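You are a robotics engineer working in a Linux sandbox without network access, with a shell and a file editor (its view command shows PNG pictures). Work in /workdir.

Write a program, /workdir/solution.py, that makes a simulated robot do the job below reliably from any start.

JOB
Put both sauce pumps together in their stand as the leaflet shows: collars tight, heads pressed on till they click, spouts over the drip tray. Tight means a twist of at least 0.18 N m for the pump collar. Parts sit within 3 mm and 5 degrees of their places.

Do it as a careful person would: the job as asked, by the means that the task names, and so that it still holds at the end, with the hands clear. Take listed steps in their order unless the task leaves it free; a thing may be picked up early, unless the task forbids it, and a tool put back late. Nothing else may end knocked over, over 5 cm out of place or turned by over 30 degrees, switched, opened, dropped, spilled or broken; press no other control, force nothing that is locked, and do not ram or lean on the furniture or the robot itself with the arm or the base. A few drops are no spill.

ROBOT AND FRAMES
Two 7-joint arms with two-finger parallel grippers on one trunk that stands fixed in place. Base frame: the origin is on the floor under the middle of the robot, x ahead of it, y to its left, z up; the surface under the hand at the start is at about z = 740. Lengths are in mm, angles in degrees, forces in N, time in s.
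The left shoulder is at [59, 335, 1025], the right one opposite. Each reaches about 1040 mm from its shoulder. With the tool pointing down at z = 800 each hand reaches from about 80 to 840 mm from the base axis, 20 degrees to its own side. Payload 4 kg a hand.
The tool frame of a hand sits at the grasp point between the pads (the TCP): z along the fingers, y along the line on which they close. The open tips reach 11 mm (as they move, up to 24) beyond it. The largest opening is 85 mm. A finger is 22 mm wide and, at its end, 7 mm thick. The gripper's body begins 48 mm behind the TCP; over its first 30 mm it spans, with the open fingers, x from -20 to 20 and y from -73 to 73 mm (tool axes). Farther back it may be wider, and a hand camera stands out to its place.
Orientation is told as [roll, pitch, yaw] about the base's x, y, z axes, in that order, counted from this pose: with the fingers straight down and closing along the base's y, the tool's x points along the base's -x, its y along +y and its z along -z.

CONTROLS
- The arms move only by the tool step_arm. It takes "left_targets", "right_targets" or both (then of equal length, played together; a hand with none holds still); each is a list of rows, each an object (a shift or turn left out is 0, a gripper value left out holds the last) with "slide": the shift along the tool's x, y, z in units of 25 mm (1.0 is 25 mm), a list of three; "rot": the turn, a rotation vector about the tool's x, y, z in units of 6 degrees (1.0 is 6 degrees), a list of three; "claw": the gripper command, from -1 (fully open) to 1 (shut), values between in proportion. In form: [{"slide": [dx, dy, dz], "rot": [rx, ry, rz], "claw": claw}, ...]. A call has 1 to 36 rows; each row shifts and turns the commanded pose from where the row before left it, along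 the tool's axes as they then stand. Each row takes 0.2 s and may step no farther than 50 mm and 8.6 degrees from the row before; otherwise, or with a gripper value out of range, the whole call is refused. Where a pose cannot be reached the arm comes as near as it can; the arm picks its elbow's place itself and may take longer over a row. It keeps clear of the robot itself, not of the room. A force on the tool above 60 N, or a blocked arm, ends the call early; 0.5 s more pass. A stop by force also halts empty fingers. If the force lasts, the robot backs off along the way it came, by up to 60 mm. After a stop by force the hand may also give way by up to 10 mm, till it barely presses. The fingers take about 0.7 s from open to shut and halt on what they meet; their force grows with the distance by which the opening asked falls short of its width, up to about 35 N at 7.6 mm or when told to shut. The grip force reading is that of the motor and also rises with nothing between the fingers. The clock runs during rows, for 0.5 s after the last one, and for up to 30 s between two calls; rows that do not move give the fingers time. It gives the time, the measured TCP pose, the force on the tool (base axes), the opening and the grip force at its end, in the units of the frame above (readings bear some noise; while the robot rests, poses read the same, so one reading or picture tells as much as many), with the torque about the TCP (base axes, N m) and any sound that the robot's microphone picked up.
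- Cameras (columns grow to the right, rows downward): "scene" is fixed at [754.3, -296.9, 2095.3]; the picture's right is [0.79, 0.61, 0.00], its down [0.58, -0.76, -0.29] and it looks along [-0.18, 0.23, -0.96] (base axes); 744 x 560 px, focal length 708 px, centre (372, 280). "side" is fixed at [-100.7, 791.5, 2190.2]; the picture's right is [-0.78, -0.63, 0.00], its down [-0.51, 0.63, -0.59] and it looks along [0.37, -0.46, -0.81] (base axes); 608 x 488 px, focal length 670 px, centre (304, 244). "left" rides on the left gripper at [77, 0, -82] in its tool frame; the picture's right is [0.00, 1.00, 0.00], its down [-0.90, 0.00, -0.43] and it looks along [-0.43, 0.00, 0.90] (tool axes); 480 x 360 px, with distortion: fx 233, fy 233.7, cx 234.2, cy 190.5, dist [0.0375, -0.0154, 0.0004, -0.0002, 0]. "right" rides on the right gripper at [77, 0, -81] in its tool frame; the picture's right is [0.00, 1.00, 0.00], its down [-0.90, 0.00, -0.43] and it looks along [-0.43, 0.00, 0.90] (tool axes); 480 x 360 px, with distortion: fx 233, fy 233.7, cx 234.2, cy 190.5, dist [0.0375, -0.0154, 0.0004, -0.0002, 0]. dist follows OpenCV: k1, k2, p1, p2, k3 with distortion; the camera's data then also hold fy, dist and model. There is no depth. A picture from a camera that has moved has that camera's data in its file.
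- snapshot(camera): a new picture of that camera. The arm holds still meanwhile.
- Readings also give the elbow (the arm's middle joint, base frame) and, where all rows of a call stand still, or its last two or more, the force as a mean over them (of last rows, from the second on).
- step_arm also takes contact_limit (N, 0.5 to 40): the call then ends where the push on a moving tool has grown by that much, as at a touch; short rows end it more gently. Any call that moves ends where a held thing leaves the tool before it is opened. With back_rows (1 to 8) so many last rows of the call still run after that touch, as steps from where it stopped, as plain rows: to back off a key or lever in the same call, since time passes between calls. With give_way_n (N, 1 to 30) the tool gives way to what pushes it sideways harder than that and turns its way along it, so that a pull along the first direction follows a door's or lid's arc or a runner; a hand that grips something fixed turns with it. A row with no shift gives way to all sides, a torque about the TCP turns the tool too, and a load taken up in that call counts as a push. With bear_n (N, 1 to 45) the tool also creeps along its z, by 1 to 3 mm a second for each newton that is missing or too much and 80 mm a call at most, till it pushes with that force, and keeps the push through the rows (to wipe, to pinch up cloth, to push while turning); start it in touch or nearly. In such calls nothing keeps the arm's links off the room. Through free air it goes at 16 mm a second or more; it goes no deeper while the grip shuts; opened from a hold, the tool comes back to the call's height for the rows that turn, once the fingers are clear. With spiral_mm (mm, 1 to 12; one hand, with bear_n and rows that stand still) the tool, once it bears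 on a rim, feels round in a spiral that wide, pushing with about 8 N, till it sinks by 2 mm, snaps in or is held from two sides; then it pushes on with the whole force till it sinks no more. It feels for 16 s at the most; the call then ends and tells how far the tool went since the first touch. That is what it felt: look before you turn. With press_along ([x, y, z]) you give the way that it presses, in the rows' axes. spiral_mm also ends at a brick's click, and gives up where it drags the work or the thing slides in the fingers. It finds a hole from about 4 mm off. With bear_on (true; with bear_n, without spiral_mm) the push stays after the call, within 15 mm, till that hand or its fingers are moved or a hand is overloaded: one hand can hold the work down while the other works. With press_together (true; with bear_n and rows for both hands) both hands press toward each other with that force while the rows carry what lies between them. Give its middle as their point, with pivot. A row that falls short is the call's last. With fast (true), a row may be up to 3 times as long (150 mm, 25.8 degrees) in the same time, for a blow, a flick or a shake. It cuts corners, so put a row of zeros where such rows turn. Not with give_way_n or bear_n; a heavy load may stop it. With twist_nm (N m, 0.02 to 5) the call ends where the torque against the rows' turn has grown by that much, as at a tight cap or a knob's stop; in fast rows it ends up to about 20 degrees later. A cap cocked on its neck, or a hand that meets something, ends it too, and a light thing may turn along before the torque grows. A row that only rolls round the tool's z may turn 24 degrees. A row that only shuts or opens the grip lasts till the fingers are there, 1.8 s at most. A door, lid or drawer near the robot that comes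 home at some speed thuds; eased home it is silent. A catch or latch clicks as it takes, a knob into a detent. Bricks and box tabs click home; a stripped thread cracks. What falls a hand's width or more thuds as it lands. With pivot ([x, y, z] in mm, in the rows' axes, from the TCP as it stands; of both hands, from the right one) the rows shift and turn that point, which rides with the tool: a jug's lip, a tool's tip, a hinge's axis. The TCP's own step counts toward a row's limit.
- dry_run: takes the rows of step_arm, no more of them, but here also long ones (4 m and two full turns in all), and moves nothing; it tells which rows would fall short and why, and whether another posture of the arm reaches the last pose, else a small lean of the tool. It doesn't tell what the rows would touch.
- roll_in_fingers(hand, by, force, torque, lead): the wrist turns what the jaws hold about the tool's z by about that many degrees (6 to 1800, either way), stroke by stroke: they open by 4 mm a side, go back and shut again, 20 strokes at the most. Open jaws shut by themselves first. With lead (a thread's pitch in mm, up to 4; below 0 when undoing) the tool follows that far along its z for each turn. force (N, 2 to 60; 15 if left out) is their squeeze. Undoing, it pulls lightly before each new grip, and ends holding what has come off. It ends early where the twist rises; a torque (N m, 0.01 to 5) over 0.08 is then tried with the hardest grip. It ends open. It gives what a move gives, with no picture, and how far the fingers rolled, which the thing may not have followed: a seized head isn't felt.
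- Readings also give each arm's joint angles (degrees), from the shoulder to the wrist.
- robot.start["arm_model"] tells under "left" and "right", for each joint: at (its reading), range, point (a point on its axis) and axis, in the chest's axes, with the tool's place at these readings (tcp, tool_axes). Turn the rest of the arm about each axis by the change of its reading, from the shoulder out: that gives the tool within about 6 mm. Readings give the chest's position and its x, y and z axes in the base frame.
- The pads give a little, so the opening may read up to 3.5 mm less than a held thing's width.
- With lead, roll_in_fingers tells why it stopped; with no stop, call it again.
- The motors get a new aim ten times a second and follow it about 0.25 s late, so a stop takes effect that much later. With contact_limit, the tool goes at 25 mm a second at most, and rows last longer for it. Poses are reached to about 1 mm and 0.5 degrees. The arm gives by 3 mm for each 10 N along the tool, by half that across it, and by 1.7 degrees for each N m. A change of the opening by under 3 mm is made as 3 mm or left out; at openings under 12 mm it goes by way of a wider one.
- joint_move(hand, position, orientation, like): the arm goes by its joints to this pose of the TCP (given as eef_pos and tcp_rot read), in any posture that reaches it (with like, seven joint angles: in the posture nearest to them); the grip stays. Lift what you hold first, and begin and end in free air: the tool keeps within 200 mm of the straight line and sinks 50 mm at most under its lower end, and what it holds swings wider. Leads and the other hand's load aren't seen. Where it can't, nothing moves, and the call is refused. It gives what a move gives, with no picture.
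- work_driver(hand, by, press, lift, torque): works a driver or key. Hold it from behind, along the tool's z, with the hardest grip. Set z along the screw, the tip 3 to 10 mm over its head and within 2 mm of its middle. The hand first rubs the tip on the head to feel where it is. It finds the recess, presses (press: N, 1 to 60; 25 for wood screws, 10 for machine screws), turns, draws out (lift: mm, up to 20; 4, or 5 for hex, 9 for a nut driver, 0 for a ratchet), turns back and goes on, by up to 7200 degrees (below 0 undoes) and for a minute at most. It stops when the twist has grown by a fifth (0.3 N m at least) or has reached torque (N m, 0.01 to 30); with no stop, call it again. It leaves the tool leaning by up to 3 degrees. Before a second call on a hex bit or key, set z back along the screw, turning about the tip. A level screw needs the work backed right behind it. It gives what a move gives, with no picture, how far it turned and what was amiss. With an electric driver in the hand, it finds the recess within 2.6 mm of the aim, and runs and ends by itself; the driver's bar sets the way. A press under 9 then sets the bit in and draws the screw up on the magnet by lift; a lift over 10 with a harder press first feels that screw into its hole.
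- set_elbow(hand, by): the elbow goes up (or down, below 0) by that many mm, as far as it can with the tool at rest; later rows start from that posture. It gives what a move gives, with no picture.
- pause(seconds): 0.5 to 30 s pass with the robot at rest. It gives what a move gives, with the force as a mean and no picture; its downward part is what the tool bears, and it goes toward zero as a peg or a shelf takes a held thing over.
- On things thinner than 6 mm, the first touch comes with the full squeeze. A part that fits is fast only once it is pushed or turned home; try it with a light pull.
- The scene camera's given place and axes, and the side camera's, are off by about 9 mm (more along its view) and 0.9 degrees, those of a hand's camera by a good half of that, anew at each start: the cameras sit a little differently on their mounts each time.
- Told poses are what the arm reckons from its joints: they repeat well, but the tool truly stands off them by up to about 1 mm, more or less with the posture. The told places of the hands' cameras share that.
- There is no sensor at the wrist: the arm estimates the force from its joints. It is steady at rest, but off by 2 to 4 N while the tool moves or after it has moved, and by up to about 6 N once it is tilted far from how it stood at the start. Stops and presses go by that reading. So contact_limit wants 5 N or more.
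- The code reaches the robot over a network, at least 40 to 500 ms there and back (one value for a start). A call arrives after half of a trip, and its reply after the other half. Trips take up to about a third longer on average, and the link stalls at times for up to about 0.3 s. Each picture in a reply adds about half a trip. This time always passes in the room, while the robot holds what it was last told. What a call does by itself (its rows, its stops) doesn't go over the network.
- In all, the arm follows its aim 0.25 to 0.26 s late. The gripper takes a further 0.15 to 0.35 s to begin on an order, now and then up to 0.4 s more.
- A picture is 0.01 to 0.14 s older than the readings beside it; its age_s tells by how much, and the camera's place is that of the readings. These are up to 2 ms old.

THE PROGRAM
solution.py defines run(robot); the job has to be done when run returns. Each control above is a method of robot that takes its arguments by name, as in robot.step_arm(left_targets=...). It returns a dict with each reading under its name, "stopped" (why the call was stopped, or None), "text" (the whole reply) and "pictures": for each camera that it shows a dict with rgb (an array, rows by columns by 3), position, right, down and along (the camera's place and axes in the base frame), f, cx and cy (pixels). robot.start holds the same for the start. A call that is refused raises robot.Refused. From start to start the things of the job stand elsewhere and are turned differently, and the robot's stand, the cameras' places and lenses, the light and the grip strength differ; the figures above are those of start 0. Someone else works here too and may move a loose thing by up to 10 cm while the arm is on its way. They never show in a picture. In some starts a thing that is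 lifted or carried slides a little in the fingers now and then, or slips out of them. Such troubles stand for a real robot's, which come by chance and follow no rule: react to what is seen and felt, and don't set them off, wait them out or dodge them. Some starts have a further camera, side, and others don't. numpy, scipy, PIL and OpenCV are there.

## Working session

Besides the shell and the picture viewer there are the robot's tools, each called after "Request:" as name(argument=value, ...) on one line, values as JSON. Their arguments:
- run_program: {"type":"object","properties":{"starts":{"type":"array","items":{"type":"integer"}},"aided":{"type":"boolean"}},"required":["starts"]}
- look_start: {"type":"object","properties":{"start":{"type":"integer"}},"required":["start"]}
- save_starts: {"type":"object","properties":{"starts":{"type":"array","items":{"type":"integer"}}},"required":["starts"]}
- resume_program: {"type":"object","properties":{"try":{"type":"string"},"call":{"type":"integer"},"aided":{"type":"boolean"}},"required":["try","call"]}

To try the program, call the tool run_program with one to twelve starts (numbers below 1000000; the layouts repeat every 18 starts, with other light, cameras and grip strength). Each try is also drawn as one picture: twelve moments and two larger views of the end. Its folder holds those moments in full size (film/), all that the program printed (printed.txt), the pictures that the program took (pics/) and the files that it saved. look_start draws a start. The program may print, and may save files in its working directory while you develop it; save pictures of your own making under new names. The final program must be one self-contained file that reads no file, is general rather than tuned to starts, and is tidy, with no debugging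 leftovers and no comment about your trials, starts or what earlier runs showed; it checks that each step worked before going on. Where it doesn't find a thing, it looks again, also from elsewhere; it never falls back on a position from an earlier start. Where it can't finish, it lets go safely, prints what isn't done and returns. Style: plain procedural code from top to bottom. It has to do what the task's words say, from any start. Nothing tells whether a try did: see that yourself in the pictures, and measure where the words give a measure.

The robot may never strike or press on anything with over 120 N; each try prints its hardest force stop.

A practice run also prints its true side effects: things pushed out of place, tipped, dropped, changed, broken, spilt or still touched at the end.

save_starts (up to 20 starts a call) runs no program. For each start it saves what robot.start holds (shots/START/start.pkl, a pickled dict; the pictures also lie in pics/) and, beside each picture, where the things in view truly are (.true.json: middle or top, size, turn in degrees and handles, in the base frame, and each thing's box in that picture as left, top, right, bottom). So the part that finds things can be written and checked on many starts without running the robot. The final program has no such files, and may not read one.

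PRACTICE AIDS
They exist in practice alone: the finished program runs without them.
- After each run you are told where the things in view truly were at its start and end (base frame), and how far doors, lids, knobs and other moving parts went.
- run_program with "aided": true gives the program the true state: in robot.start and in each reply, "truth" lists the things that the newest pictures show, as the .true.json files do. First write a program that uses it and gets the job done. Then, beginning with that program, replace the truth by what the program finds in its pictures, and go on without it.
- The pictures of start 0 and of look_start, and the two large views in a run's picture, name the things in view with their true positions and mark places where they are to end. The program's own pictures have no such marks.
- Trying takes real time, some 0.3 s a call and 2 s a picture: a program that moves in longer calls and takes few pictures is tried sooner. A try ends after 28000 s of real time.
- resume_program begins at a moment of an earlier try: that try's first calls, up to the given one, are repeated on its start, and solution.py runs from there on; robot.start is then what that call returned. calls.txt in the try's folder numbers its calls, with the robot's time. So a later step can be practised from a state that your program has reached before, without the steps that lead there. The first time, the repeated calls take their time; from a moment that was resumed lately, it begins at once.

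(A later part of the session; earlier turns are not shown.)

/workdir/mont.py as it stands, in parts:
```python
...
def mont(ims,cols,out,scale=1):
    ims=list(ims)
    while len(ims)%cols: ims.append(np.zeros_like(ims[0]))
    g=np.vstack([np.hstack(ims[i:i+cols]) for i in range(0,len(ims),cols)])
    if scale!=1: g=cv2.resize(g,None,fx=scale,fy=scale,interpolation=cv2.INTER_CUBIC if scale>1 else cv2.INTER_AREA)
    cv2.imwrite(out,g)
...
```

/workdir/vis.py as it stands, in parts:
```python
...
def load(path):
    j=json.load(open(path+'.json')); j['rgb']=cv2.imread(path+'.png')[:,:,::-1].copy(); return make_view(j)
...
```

View /workdir/v/a.png

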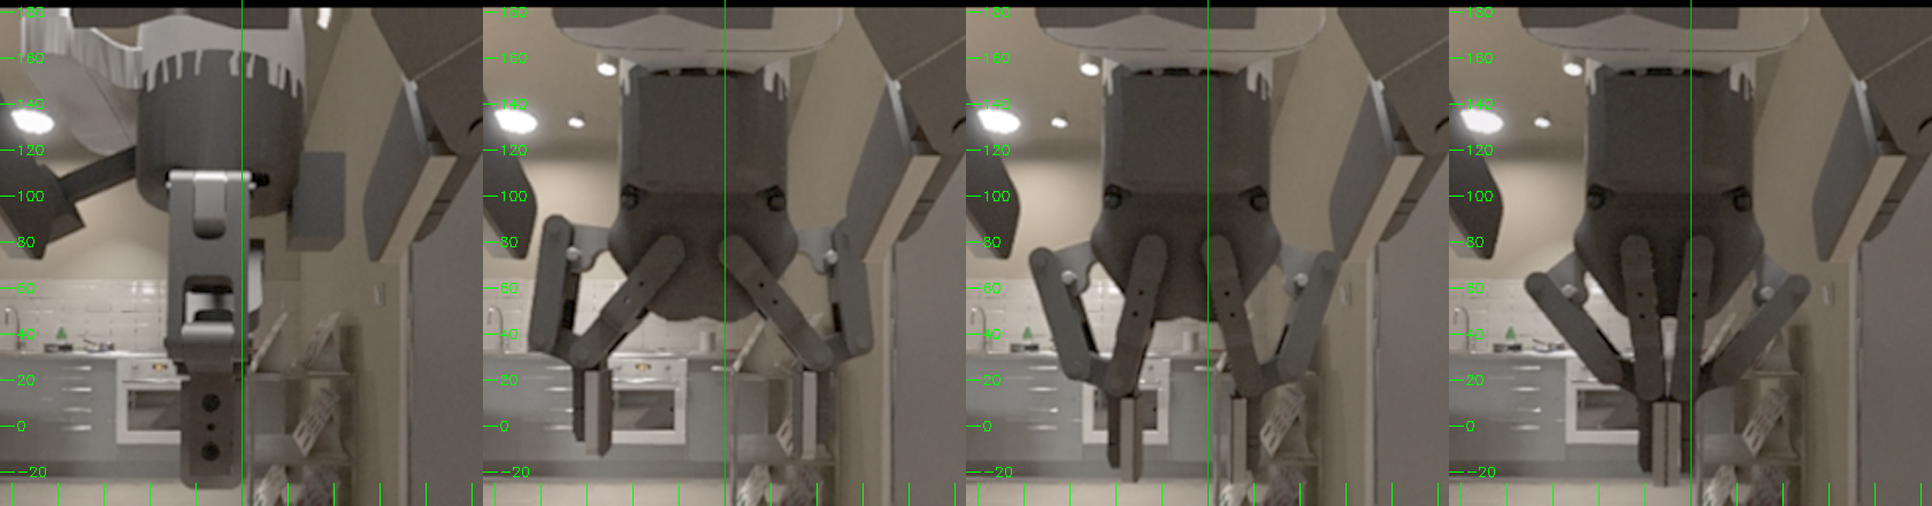

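```bash
cd /workdir && ls && cat lib0.py lib1.py
```

```text
body.py
g1.pkl
g1.py
g2.py
g3.pkl
g3.py
g4.py
geo.py
lib0.py
lib1.py
mont.py
pics
runs
shots
solution.py
start0
v
vis.py
import numpy as np, cv2, pickle, time
from scipy.spatial.transform import Rotation as Rot
R0=np.diag([-1.,1.,-1.])
def rpy2R(r): return Rot.from_euler('xyz',r,degrees=True).as_matrix()@R0
def R2rpy(R): return Rot.from_matrix(R@R0).as_euler('xyz',degrees=True)
def rz(a): return Rot.from_euler('z',a,degrees=True).as_matrix()
def rx(a): return Rot.from_euler('x',a,degrees=True).as_matrix()
def ry(a): return Rot.from_euler('y',a,degrees=True).as_matrix()
def down(yaw,pitch=0): return rz(yaw)@ry(pitch)@R0
S={}
def pose(h): return np.array(S['r'][h+'_eef_pos'],float), rpy2R(S['r'][h+'_tcp_rot'])
def rows(p0,Ra,p1,Rb,step=40,ang=8,claw=None):
    rv=Rot.from_matrix(Ra.T@Rb).as_rotvec()
    n=int(max(1,np.ceil(np.linalg.norm(p1-p0)/step),np.ceil(np.degrees(np.linalg.norm(rv))/ang)))
    out=[];R=Ra
    for i in range(n):
        r={'slide':(R.T@(p1-p0)/n/25).tolist(),'rot':(np.degrees(rv)/n/6).tolist()}
        if claw is not None: r['claw']=claw
        out.append(r); R=R@Rot.from_rotvec(rv/n).as_matrix()
    return out
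def step(h,rs,**kw):
    for i in range(0,len(rs),36):
        S['r']=S['robot'].step_arm(**{h+'_targets':rs[i:i+36]},**kw)
        if S['r']['stopped']: print('STOP',S['r']['stopped'][:70]);break
    return S['r']
def move(h,p,R=None,step_=40,claw=None,ang=8,**kw):
    p0,Ra=pose(h)
    if R is None: R=Ra
    return step(h,rows(p0,Ra,np.array(p,float),R,step_,ang,claw),**kw)
def snap(h):
    r=S['robot'].snapshot(camera=h)
    return r
def camlook(h,target,dist,yaw,elev):
    # camera looks at target from dist, elevation elev (90 = straight down)
    R=down(yaw,25.5-(90-elev))
    al=R@np.array([-0.431,0,0.902])
    c=np.array(target,float)-al*dist
    return c-R@np.array([77,0,-82.]),R
CMD={}
def cmd(h):
    if h not in CMD: CMD[h]=pose(h)
    return CMD[h]
def go(h,p,R=None,step_=40,ang=8,extra=0,say=None,**kw):
    p0,Ra=cmd(h)
    if R is None: R=Ra
    p=np.array(p,float)
    rs=rows(p0,Ra,p,R,step_,ang)+[{}]*extra
    r=step(h,rs,**kw)
    CMD[h]=pose(h) if (r['stopped'] or 'bear_n' in kw) else (p,R)
    if say: info(h,say,p,R)
    return r
def info(h,say,p=None,R=None):
    r=S['r']; q,Q=pose(h)
    e='' if p is None else f"err {(q-p).round(1)} {np.degrees(Rot.from_matrix(Q@R.T).as_rotvec()).round(1)}"
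    ex=[l for l in r['text'].split('\n') if not l.startswith(('time','left_','right_','chest','left joints','right joints'))]
    print(say,r['time'],q,r[h+'_tcp_rot'][2],e,'F',r[h+'_contact_force'],'Tz',r[h+'_torque'][2],'w',r[h+'_width'],[e[:110] for e in ex if 'stopped in row' not in e] or '')
def claw(w): return 1-2*w/85.
def grip(h,w): return step(h,[{'claw':claw(w)}])
def tip(w): return -33+np.sqrt(57.5**2-(w/2-5.5)**2)
def truth(h,name,near):
    r=snap(h); c=[t for t in r['truth'] if name in t['name']]
    if c:
        t=min(c,key=lambda t:np.linalg.norm(np.array(t['centre'])-near)); print('   truth',t['name'],t['centre'],t['yaw'],t['tilt'],t['foot_top_z'])
```

```bash
cd /workdir && cat vis.py && cat geo.py && cat mont.py
```

```text
import numpy as np, cv2, json
from scipy.spatial.transform import Rotation as Rot
def frame(R=np.eye(3), p=(0,0,0)):
    T=np.eye(4); T[:3,:3]=R; T[:3,3]=p; return T
def turn(axis,deg): return Rot.from_rotvec(np.radians(deg)*np.asarray(axis,float)).as_matrix()
X,Y,Z=np.eye(3)
def apply(T,P): return P@T[:3,:3].T+T[:3,3]
inv=np.linalg.inv
def box(sx,sy,z0,z1,x=0,y=0,hole=None,show='tbs'):
    return dict(kind='box',lo=np.array([x-sx/2,y-sy/2,z0]),hi=np.array([x+sx/2,y+sy/2,z1]),hole=hole,show=show)
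def rod(r,a,b,hole=None,show='tbs'):
    a=np.array([0,0,a] if np.isscalar(a) else a,float); b=np.array([0,0,b] if np.isscalar(b) else b,float)
    w=(b-a)/np.linalg.norm(b-a); u=np.cross(w,X if abs(w[0])<.9 else Y); u/=np.linalg.norm(u)
    return dict(kind='rod',r=r,a=a,b=b,axes=np.stack([u,np.cross(w,u),w],1),length=np.linalg.norm(b-a),hole=hole,show=show)
def span(s,P,D,shrink):
    with np.errstate(divide='ignore',invalid='ignore'):
        if s['kind']=='box':
            a,b=(s['lo']+shrink-P)/D,(s['hi']-shrink-P)/D
            return np.minimum(a,b).max(1),np.maximum(a,b).min(1)
        p,d=(P-s['a'])@s['axes'],D@s['axes']
        a,b=(shrink-p[:,2])/d[:,2],(s['length']-shrink-p[:,2])/d[:,2]
        A=(d[:,:2]**2).sum(1)+1e-12; B=(p[:,:2]*d[:,:2]).sum(1); C=(p[:,:2]**2).sum(1)-(s['r']-shrink)**2
        q=np.sqrt(np.maximum(B*B-A*C,0))
        return np.maximum(np.minimum(a,b),(-B-q)/A),np.minimum(np.maximum(a,b),(-B+q)/A)
def hidden(solids,P,eye,shrink=0.08):
    D=eye-P; out=np.zeros(len(P),bool)
    for s in solids:
        if s['kind']=='box' and s['hi'][2]-s['lo'][2]<.1: continue
        t0,t1=span(s,P,D,shrink); t0=np.maximum(t0,0); t1=np.minimum(t1,1)
        length=t1-t0
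        if s['hole']:
            h0,h1=span(s['hole'],P,D,-shrink)
            length=length-np.maximum(0,np.minimum(t1,h1)-np.maximum(t0,h0))
        out|=length>1e-4
    return out
CNT={}
def count(key,n):
    return CNT.setdefault(key,max(2,int(n))) if key is not None else max(2,int(n))
def line(a,b,step,key=None):
    L=np.linalg.norm(b-a); n=count(key,L/step)
    t=(np.arange(n)+.5)/n
    return a+t[:,None]*(b-a),np.tile((b-a)/L,(n,1))
def outline(solids,eye,step,name=None):
    out=[]
    al=[q for s in solids for q in (s,s['hole']) if q]
    for si,s in enumerate(al):
        K=lambda *k:(name,si)+k if name else None
        if s['kind']=='box':
            for ax in range(3):
                for i in (0,1):
                    for j in (0,1):
                        a=s['lo'].copy()
                        a[(ax+1)%3]=(s['lo'],s['hi'])[i][(ax+1)%3]; a[(ax+2)%3]=(s['lo'],s['hi'])[j][(ax+2)%3]
                        if ('s' if ax==2 else 't' if a[2]==s['hi'][2] else 'b') not in s['show']: continue
                        b=a.copy(); b[ax]=s['hi'][ax]
                        out.append(line(a,b,step,K(ax,i,j)))
        else:
            u,v,w=s['axes'].T
            n=count(K('c'),2*np.pi*s['r']/step); t=np.arange(n)*2*np.pi/n
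            c,sn=np.cos(t)[:,None],np.sin(t)[:,None]
            for e in [e for e,k in ((s['a'],'b'),(s['b'],'t')) if k in s['show']]: out.append((e+s['r']*(c*u+sn*v),-sn*u+c*v))
            if 's' in s['show'] and any(s is q for q in solids):
                e=(eye-s['a'])@s['axes']; d=np.hypot(e[0],e[1])
                for sg in (1,-1):
                    t=np.arctan2(e[1],e[0])+sg*np.arccos(min(1,s['r']/d)); o=s['r']*(np.cos(t)*u+np.sin(t)*v)
                    out.append(line(s['a']+o,s['b']+o,step,K(sg)))
    return np.vstack([o[0] for o in out]),np.vstack([o[1] for o in out])
def load(path):
    j=json.load(open(path+'.json')); j['rgb']=cv2.imread(path+'.png')[:,:,::-1].copy(); return make_view(j)
def make_view(j):
    K=np.array([[j['f'],0,j['cx']],[0,j.get('fy',j['f']),j['cy']],[0,0,1.]])
    rgb=j['rgb']
    if 'dist' in j:
        m=cv2.initUndistortRectifyMap(K,np.array(j['dist'],float),None,K,rgb.shape[1::-1],cv2.CV_32FC1)
        rgb=cv2.remap(rgb,*m,cv2.INTER_CUBIC,borderMode=cv2.BORDER_REPLICATE)
    R=Rot.from_matrix(np.array([j['right'],j['down'],j['along']]).T).as_matrix()
    L=cv2.GaussianBlur(rgb.astype(np.float32),(0,0),0.6)
    F=L@np.array([[.33,.8,.4],[.34,-.8,.4],[.33,0,-.8]],np.float32)
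    gx,gy=cv2.Scharr(F,-1,1,0,scale=1/32),cv2.Scharr(F,-1,0,1,scale=1/32)
    J=np.dstack([(gx*gx).sum(2),(gx*gy).sum(2),(gy*gy).sum(2)])
    J/=((cv2.GaussianBlur(L.mean(2),(0,0),8)+30)**2)[...,None]
    return dict(rgb=rgb,K=K,told=frame(R,j['position']),T=frame(R,j['position']),J=J)
def proj(K,C): return C[...,:2]/np.maximum(C[...,2:],1)*[K[0,0],K[1,1]]+K[:2,2]
def search(view,uv,n,reach):
    s=np.arange(-reach,reach+.1,.5,dtype=np.float32)
    q=(uv[:,None]+s[None,:,None]*n[:,None]).astype(np.float32)
    J=cv2.remap(view['J'],q,None,cv2.INTER_CUBIC)
    en=J[...,0]*n[:,:1]**2+2*J[...,1]*n[:,:1]*n[:,1:]+J[...,2]*n[:,1:]**2
    g=np.sqrt(np.maximum(en,1e-9)); et=J[...,0]+J[...,2]-en
    a,b,c=g[:,:-2],g[:,1:-1],g[:,2:]
    peak=(b>a)&(b>=c)
    pos=s[1:-1]+np.where(peak,.25*(a-c)/np.minimum(a-2*b+c,-1e-9),0)
    e=np.maximum(en-4*et,0)[:,1:-1]
    return pos,peak*e/(e+0.02**2)
def twist(d): return frame(Rot.from_rotvec(d[3:]).as_matrix(),d[:3])
def draw(view,models,scale=3,crop=None,g=0.6):
    im=cv2.resize((255*(view['rgb'][:,:,::-1]/255.)**g).astype(np.uint8),None,fx=scale,fy=scale,interpolation=cv2.INTER_CUBIC)
    allp=[]
    for solids,T in models:
        M=inv(view['T'])@T; eye=inv(M)[:3,3]
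        P,_=outline(solids,eye,1.5); P=P[~hidden(solids,P,eye)]
        uv=(proj(view['K'],apply(M,P))+.5)*scale-.5; allp.append(uv)
        for u,v in uv:
            if abs(u)<1e4 and abs(v)<1e4: cv2.circle(im,(int(u*8),int(v*8)),6,(0,255,0),-1,cv2.LINE_AA,3)
    if crop:
        a=np.vstack(allp); c=(a.min(0)+a.max(0))/2
        return cv2.getRectSubPix(im,(crop,crop),(float(c[0]),float(c[1])))
    return im
from vis import *
from scipy.optimize import least_squares
from mont import *
D=dict(s_w=184,s_d=166,s_t=8,p_x=49,p_y=38,p_w=67,p_d=87,p_h=45,p_iw=56,p_id=76,p_tw=60,p_td=80,t_y=-55,t_w=161,t_d=52,t_h=13,t_iw=152,t_id=43,t_tw=156,t_td=47,l_y=-17,l_w=66,l_d=17,
 j_w=54,j_d=74,j_h=78,j_iw=49,j_id=69,j_f=3,
 d_pw=47,d_pd=67,d_z0=6,d_z1=8.5,d_w=58,d_d=78,d_r=16,d_ri=12,d_h=24,
 b_r=11,b_R=14.8,b_z=85,b_h=93,b_ri=8,
 u_r=7,u_z=12,u_rs=6,u_R=13.5,u_z0=63,u_z1=68,u_r2=5.5,u_z2=90,u_r3=4,u_h=102,
 c_r=21,c_h=27,c_ri=6.5,
 h_r=11,h_z=22,h_R=17,h_h=27,h_sr=4.5,h_sz=15,h_sy=80,h_sz2=14,h_ey=86,h_ez=4,
 y_w=150,y_d=41,y_h=19,y_iw=144,y_id=35)
def models(d):
    g=type('o',(),d)
    M={}
    rect=lambda sx,sy,z,x=0,y=0: box(sx,sy,z-.01,z,x,y,show='t')
    M['stand']=[box(g.s_w,g.s_d,0,g.s_t,show='t'),box(g.t_w,g.t_d,g.s_t,g.t_h,0,g.t_y,box(g.t_iw,g.t_id,g.s_t,g.t_h,0,g.t_y,show='b'),show=''),rect(g.t_tw,g.t_td,g.t_h,0,g.t_y)]
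    for s in (1,-1): M['stand']+=[box(g.p_w,g.p_d,g.s_t,g.p_h,s*g.p_x,g.p_y,box(g.p_iw,g.p_id,g.s_t,g.p_h,s*g.p_x,g.p_y,show='b')),rect(g.p_tw,g.p_td,g.p_h,s*g.p_x,g.p_y),rect(g.l_w,g.l_d,g.s_t+.1,s*g.p_x,g.l_y)]
    M['jar']=[box(g.j_w,g.j_d,0,g.j_h,hole=box(g.j_iw,g.j_id,g.j_f,g.j_h))]
    M['lid']=[box(g.d_pw,g.d_pd,0,g.d_z0),box(g.d_w,g.d_d,g.d_z0,g.d_z1,show='tb'),rod(g.d_r,g.d_z1,g.d_h,rod(g.d_ri,0,g.d_h))]
    M['barrel']=[rod(g.b_r,0,g.b_z),rod(g.b_R,g.b_z,g.b_h,rod(g.b_ri,0,g.b_h))]
    M['plunger']=[rod(g.u_r,0,g.u_z),rod(g.u_rs,g.u_z,g.u_z0,show='s'),rod(g.u_R,g.u_z0,g.u_z1),rod(g.u_r2,g.u_z1,g.u_z2),rod(g.u_r3,g.u_z2,g.u_h)]
    M['collar']=[rod(g.c_r,0,g.c_h,rod(g.c_ri,0,g.c_h))]
    M['head']=[rod(g.h_r,0,g.h_z),rod(g.h_R,g.h_z,g.h_h),rod(g.h_sr,[0,-g.h_r,g.h_sz],[0,-g.h_sy,g.h_sz2],show='s'),rod(g.h_sr,[0,-g.h_sy,g.h_sz2],[0,-g.h_ey,g.h_ez],show='s')]
    M['tray']=[box(g.y_w,g.y_d,0,g.y_h,hole=box(g.y_iw,g.y_id,g.y_h-1,g.y_h,show='t'))]
    return M
def P(x,y,z,yaw): return frame(turn(Z,yaw),[x,y,z])
def adjust(obs,views,poses,cams,d,free,sigmas,dof):
    # obs: (view key, pose key, model); cams: cam key -> 6 vector; dof: pose key -> indices
    for sg in sigmas:
        M=models(d); rec=[]
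        for vk,pk,m in obs:
            v=views[vk]; v['T']=v['told']@twist(cams[v['cam']])
            A=inv(v['T'])@poses[pk]; eye=inv(A)[:3,3]
            Pt,Tn=outline(M[m],eye,2,m); C=apply(A,Pt); uv=proj(v['K'],C)
            t=proj(v['K'],C+.1*Tn@A[:3,:3].T)-uv; t/=np.linalg.norm(t,axis=1)[:,None]+1e-9; n=t[:,::-1]*[1,-1]
            ok=~hidden(M[m],Pt,eye)&(uv>4).all(1)&(uv<[475,355]).all(1)
            if 'occ' in v: ok&=~v['occ'](uv)
            idx=np.flatnonzero(ok)
            if len(idx)<5: continue
            pos,w=search(v,uv[idx],n[idx],int(3*sg+2))
            w=w*np.exp(-.5*(pos/sg)**2); W=w.sum(1)
            off=(w*pos).sum(1)/(W+1e-9); wt=W/(W+.15)
            rec.append((vk,pk,m,idx,n[idx],uv[idx]+off[:,None]*n[idx],np.sqrt(wt)))
        pks=list(dof); cks=[c for c in cams if c in free]; dk=[k for k in free if k in d]
        def unpack(x):
            i=0;ps=dict(poses);cs=dict(cams);dd=dict(d)
            for k in pks:
                e=np.zeros(6); e[dof[k]]=x[i:i+len(dof[k])]; e[3:]/=50; i+=len(dof[k]); ps[k]=poses[k]@twist(e)
            for k in cks: cs[k]=cams[k]+x[i:i+6]*[1,1,1,.01,.01,.01]; i+=6
            for k in dk: dd[k]=d[k]+x[i]; i+=1
            return ps,cs,dd
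        def res(x):
            ps,cs,dd=unpack(x); M=models(dd); out=[]
            for vk,pk,m,idx,n,q,w in rec:
                v=views[vk]; A=inv(v['told']@twist(cs[v['cam']]))@ps[pk]
                Pt,_=outline(M[m],inv(A)[:3,3],2,m)
                out.append(w*((proj(v['K'],apply(A,Pt[idx]))-q)*n).sum(1))
            return np.concatenate(out+[x*.3])
        N=sum(len(dof[k]) for k in pks)+6*len(cks)+len(dk)
        r0=res(np.zeros(N)); Jm=np.stack([(res(np.eye(N)[i]*1e-3)-r0)/1e-3 for i in range(N)],1)
        x=np.linalg.lstsq(Jm,-r0,rcond=None)[0]
        ps,cs,dd=unpack(x); poses.update(ps); cams.update(cs); d.update(dd)
    for v in views.values(): v['T']=v['told']@twist(cams[v['cam']])
    print('rms',np.sqrt((r0**2).mean()).round(3),'w',np.mean(np.concatenate([r[-1]**2 for r in rec])).round(2))
def fingers(uv): return (uv[:,1]>222)&(abs(uv[:,0]-234)>72)|(uv[:,1]>345)
import cv2,glob,numpy as np,sys
def mont(ims,cols,out,scale=1):
    ims=list(ims)
    while len(ims)%cols: ims.append(np.zeros_like(ims[0]))
    g=np.vstack([np.hstack(ims[i:i+cols]) for i in range(0,len(ims),cols)])
    if scale!=1: g=cv2.resize(g,None,fx=scale,fy=scale,interpolation=cv2.INTER_CUBIC if scale>1 else cv2.INTER_AREA)
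    cv2.imwrite(out,g)
def gam(im,g=0.6): return (255*(im/255.)**g).astype(np.uint8)
```

View /workdir/start0/pics/000_scene.png

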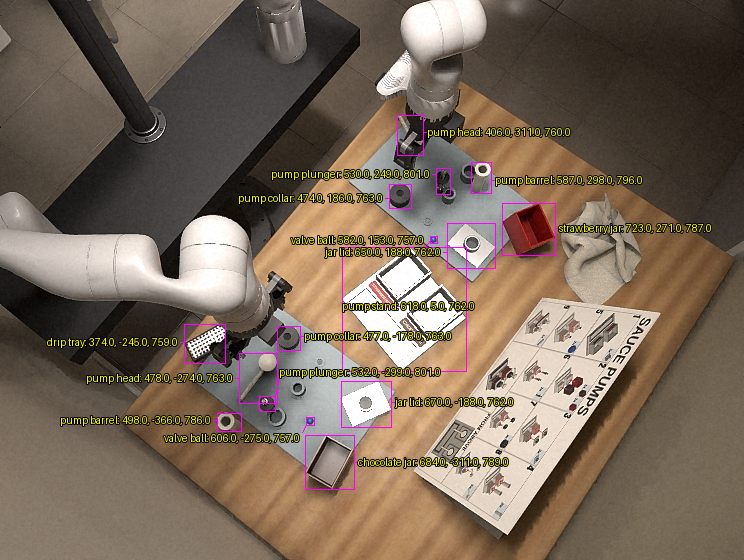

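```bash
cd /workdir && cat body.py | head -80; ls runs; ls shots/0 shots/0/pics; cat shots/0/pics/000_scene.true.json | head -c 2500; python -c "
import pickle;d=pickle.load(open('g3.pkl','rb'));print(type(d));print([type(x) for x in d])
for x in d:
    if isinstance(x,dict) and 's_w' in x: print({k:round(v,2) for k,v in x.items()})
"
```

```text
def run(robot):
    S['robot']=robot
    S['r']=robot.pause(seconds=.5)
    h='left'
    print({k:v for k,v in S['r'].items() if 'left' in k and 'joint' in k})
    CMD.pop(h,None); go(h,cmd(h)[0],down(150),extra=1); print(S['r']['left_torque'])
    grip(h,0); S['r']=robot.pause(seconds=.5); print(S['r']['left_torque'],S['r']['left_width'])
    for i in range(22):
        r=step(h,[{'rot':[0,0,(1.5 if i<12 else 4)/6]},{},{}])
        t=robot.snapshot(camera='left')['truth']
        print(r['left_tcp_rot'][2],r['left_torque'][2],[(o['name'][-6:],o['yaw']) for o in t if abs(o['centre'][1]+50)<20 and o['name'][-3:] in('lar','and','lid')],[l for l in r['text'].split('\n') if 'heard' in l] or '')
002_start7
003_start7
004_start7
005_start8
006_start8
007_start8
008_start8
009_start8
010_start8
shots/0:
pics
start.pkl

shots/0/pics:
000_left.json
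000_left.png
000_left.true.json
000_right.json
000_right.png
000_right.true.json
000_scene.json
000_scene.png
000_scene.true.json
000_side.json
000_side.png
000_side.true.json
{"time_s": 0.0, "things": [{"name": "pump stand", "centre": [618.0, 5.0, 762.0], "size": [184.0, 166.0, 45.0], "yaw": -14.0, "tilt": 0, "foot_top_z": [740.0, 785.0], "box": [342, 247, 466, 371]}, {"name": "strawberry jar", "centre": [723.0, 271.0, 787.0], "size": [54.0, 74.0, 78.0], "yaw": -119.0, "tilt": 11, "foot_top_z": [740.0, 833.0], "box": [502, 203, 555, 255]}, {"name": "jar lid", "centre": [650.0, 188.0, 762.0], "size": [58.0, 78.0, 24.0], "yaw": -94.0, "tilt": 0, "foot_top_z": [750.0, 774.0], "box": [447, 223, 495, 268]}, {"name": "pump barrel", "centre": [587.0, 298.0, 796.0], "size": [30.0, 29.0, 93.0], "yaw": 16.0, "tilt": 0, "foot_top_z": [750.0, 843.0], "box": [471, 162, 491, 193]}, {"name": "valve ball", "centre": [582.0, 153.0, 757.0], "size": [14.0, 14.0, 14.0], "yaw": -77.0, "tilt": 0, "foot_top_z": [750.0, 764.0], "box": [430, 236, 437, 243]}, {"name": "pump plunger", "centre": [530.0, 249.0, 801.0], "size": [27.0, 27.0, 102.0], "yaw": 32.0, "tilt": 0, "foot_top_z": [750.0, 852.0], "box": [436, 168, 450, 194]}, {"name": "chocolate jar", "centre": [684.0, -311.0, 789.0], "size": [54.0, 74.0, 78.0], "yaw": -172.0, "tilt": 0, "foot_top_z": [750.0, 828.0], "box": [305, 435, 354, 489]}, {"name": "jar lid", "centre": [670.0, -188.0, 762.0], "size": [58.0, 78.0, 24.0], "yaw": -29.0, "tilt": 0, "foot_top_z": [750.0, 774.0], "box": [341, 381, 391, 427]}, {"name": "pump barrel", "centre": [498.0, -366.0, 786.0], "size": [30.0, 29.0, 93.0], "yaw": 42.0, "tilt": 0, "foot_top_z": [740.0, 833.0], "box": [217, 413, 241, 431]}, {"name": "valve ball", "centre": [606.0, -275.0, 757.0], "size": [14.0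, 14.0, 14.0], "yaw": 2.0, "tilt": 0, "foot_top_z": [750.0, 764.0], "box": [306, 417, 314, 425]}, {"name": "pump plunger", "centre": [532.0, -299.0, 801.0], "size": [27.0, 27.0, 102.0], "yaw": 90.0, "tilt": 0, "foot_top_z": [750.0, 852.0], "box": [259, 396, 275, 411]}, {"name": "drip tray", "centre": [374.0, -245.0, 759.0], "size": [150.0, 41.0, 19.0], "yaw": -113.0, "tilt": 0, "foot_top_z": [750.0, 769.0], "box": [184, 324, 225, 363]}, {"name": "pump collar", "centre": [474.0, 186.0, 763.0], "size": [42.0, 42.0, 27.0], "yaw": -94.0, "tilt": 0, "foot_top_z": [750.0, 777.0], "box": [389, 184, 411, 208]}, {"name": "pump head", "centre": [406.0, 311.0, 760.0], "size": [34.0, 106.0, 27.0], "yaw": -121.0, "tilt": 7, "foot_top_z": [740.0, 780.0], "box": [397, 115, 423, 155]}, {"name": "pump collar", "centre": [477.0, -178.0, 763.0], "size": [42.0, 42.0, 27.0], "yaw":<class 'tuple'>
[<class 'dict'>, <class 'dict'>, <class 'dict'>]
{'s_w': np.float64(182.4), 's_d': np.float64(164.91), 's_t': np.float64(8.54), 'p_x': np.float64(48.45), 'p_y': np.float64(37.51), 'p_w': np.float64(66.72), 'p_d': np.float64(86.89), 'p_h': 45, 'p_iw': np.float64(56.97), 'p_id': np.float64(76.88), 'p_tw': np.float64(60.34), 'p_td': np.float64(80.3), 't_y': np.float64(-54.3), 't_w': 161, 't_d': 52, 't_h': np.float64(12.23), 't_iw': np.float64(153.12), 't_id': np.float64(43.22), 't_tw': np.float64(156.96), 't_td': np.float64(46.85), 'l_y': np.float64(-17.09), 'l_w': np.float64(65.76), 'l_d': np.float64(17.13), 'j_w': np.float64(54.35), 'j_d': np.float64(74.72), 'j_h': np.float64(77.8), 'j_iw': np.float64(49.06), 'j_id': np.float64(70.55), 'j_f': 3, 'd_pw': 47, 'd_pd': 67, 'd_z0': np.float64(7.71), 'd_z1': np.float64(8.3), 'd_w': np.float64(58.71), 'd_d': np.float64(79.22), 'd_r': np.float64(15.5), 'd_ri':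 np.float64(12.06), 'd_h': np.float64(24.0), 'b_r': np.float64(10.81), 'b_R': np.float64(15.24), 'b_z': np.float64(84.71), 'b_h': np.float64(93.88), 'b_ri': np.float64(8.73), 'u_r': np.float64(6.34), 'u_z': np.float64(14.2), 'u_rs': np.float64(5.8), 'u_R': np.float64(13.58), 'u_z0': np.float64(62.85), 'u_z1': np.float64(66.48), 'u_r2': np.float64(5.69), 'u_z2': np.float64(91.19), 'u_r3': np.float64(4.06), 'u_h': np.float64(102.29), 'c_r': np.float64(21.2), 'c_h': np.float64(26.51), 'c_ri': np.float64(7.02), 'h_r': np.float64(11.79), 'h_z': np.float64(25.7), 'h_R': np.float64(17.21), 'h_h': np.float64(25.95), 'h_sr': np.float64(3.8), 'h_sz': np.float64(16.99), 'h_sy': np.float64(83.58), 'h_sz2': np.float64(14.3), 'h_ey': np.float64(85.51), 'h_ez': np.float64(4.23), 'y_w': 150, 'y_d': 41, 'y_h': 19, 'y_iw': 144, 'y_id': 35}
```

```bash
cd /workdir && rm -f v/a.png && python -c "
from mont import *
ims=[cv2.resize(cv2.imread(f'shots/{s}/pics/000_scene.png'),(496,373),interpolation=cv2.INTER_AREA) for s in range(0,12)]
mont(ims,4,'v/a.png')
"
```

```text
(no output)
```

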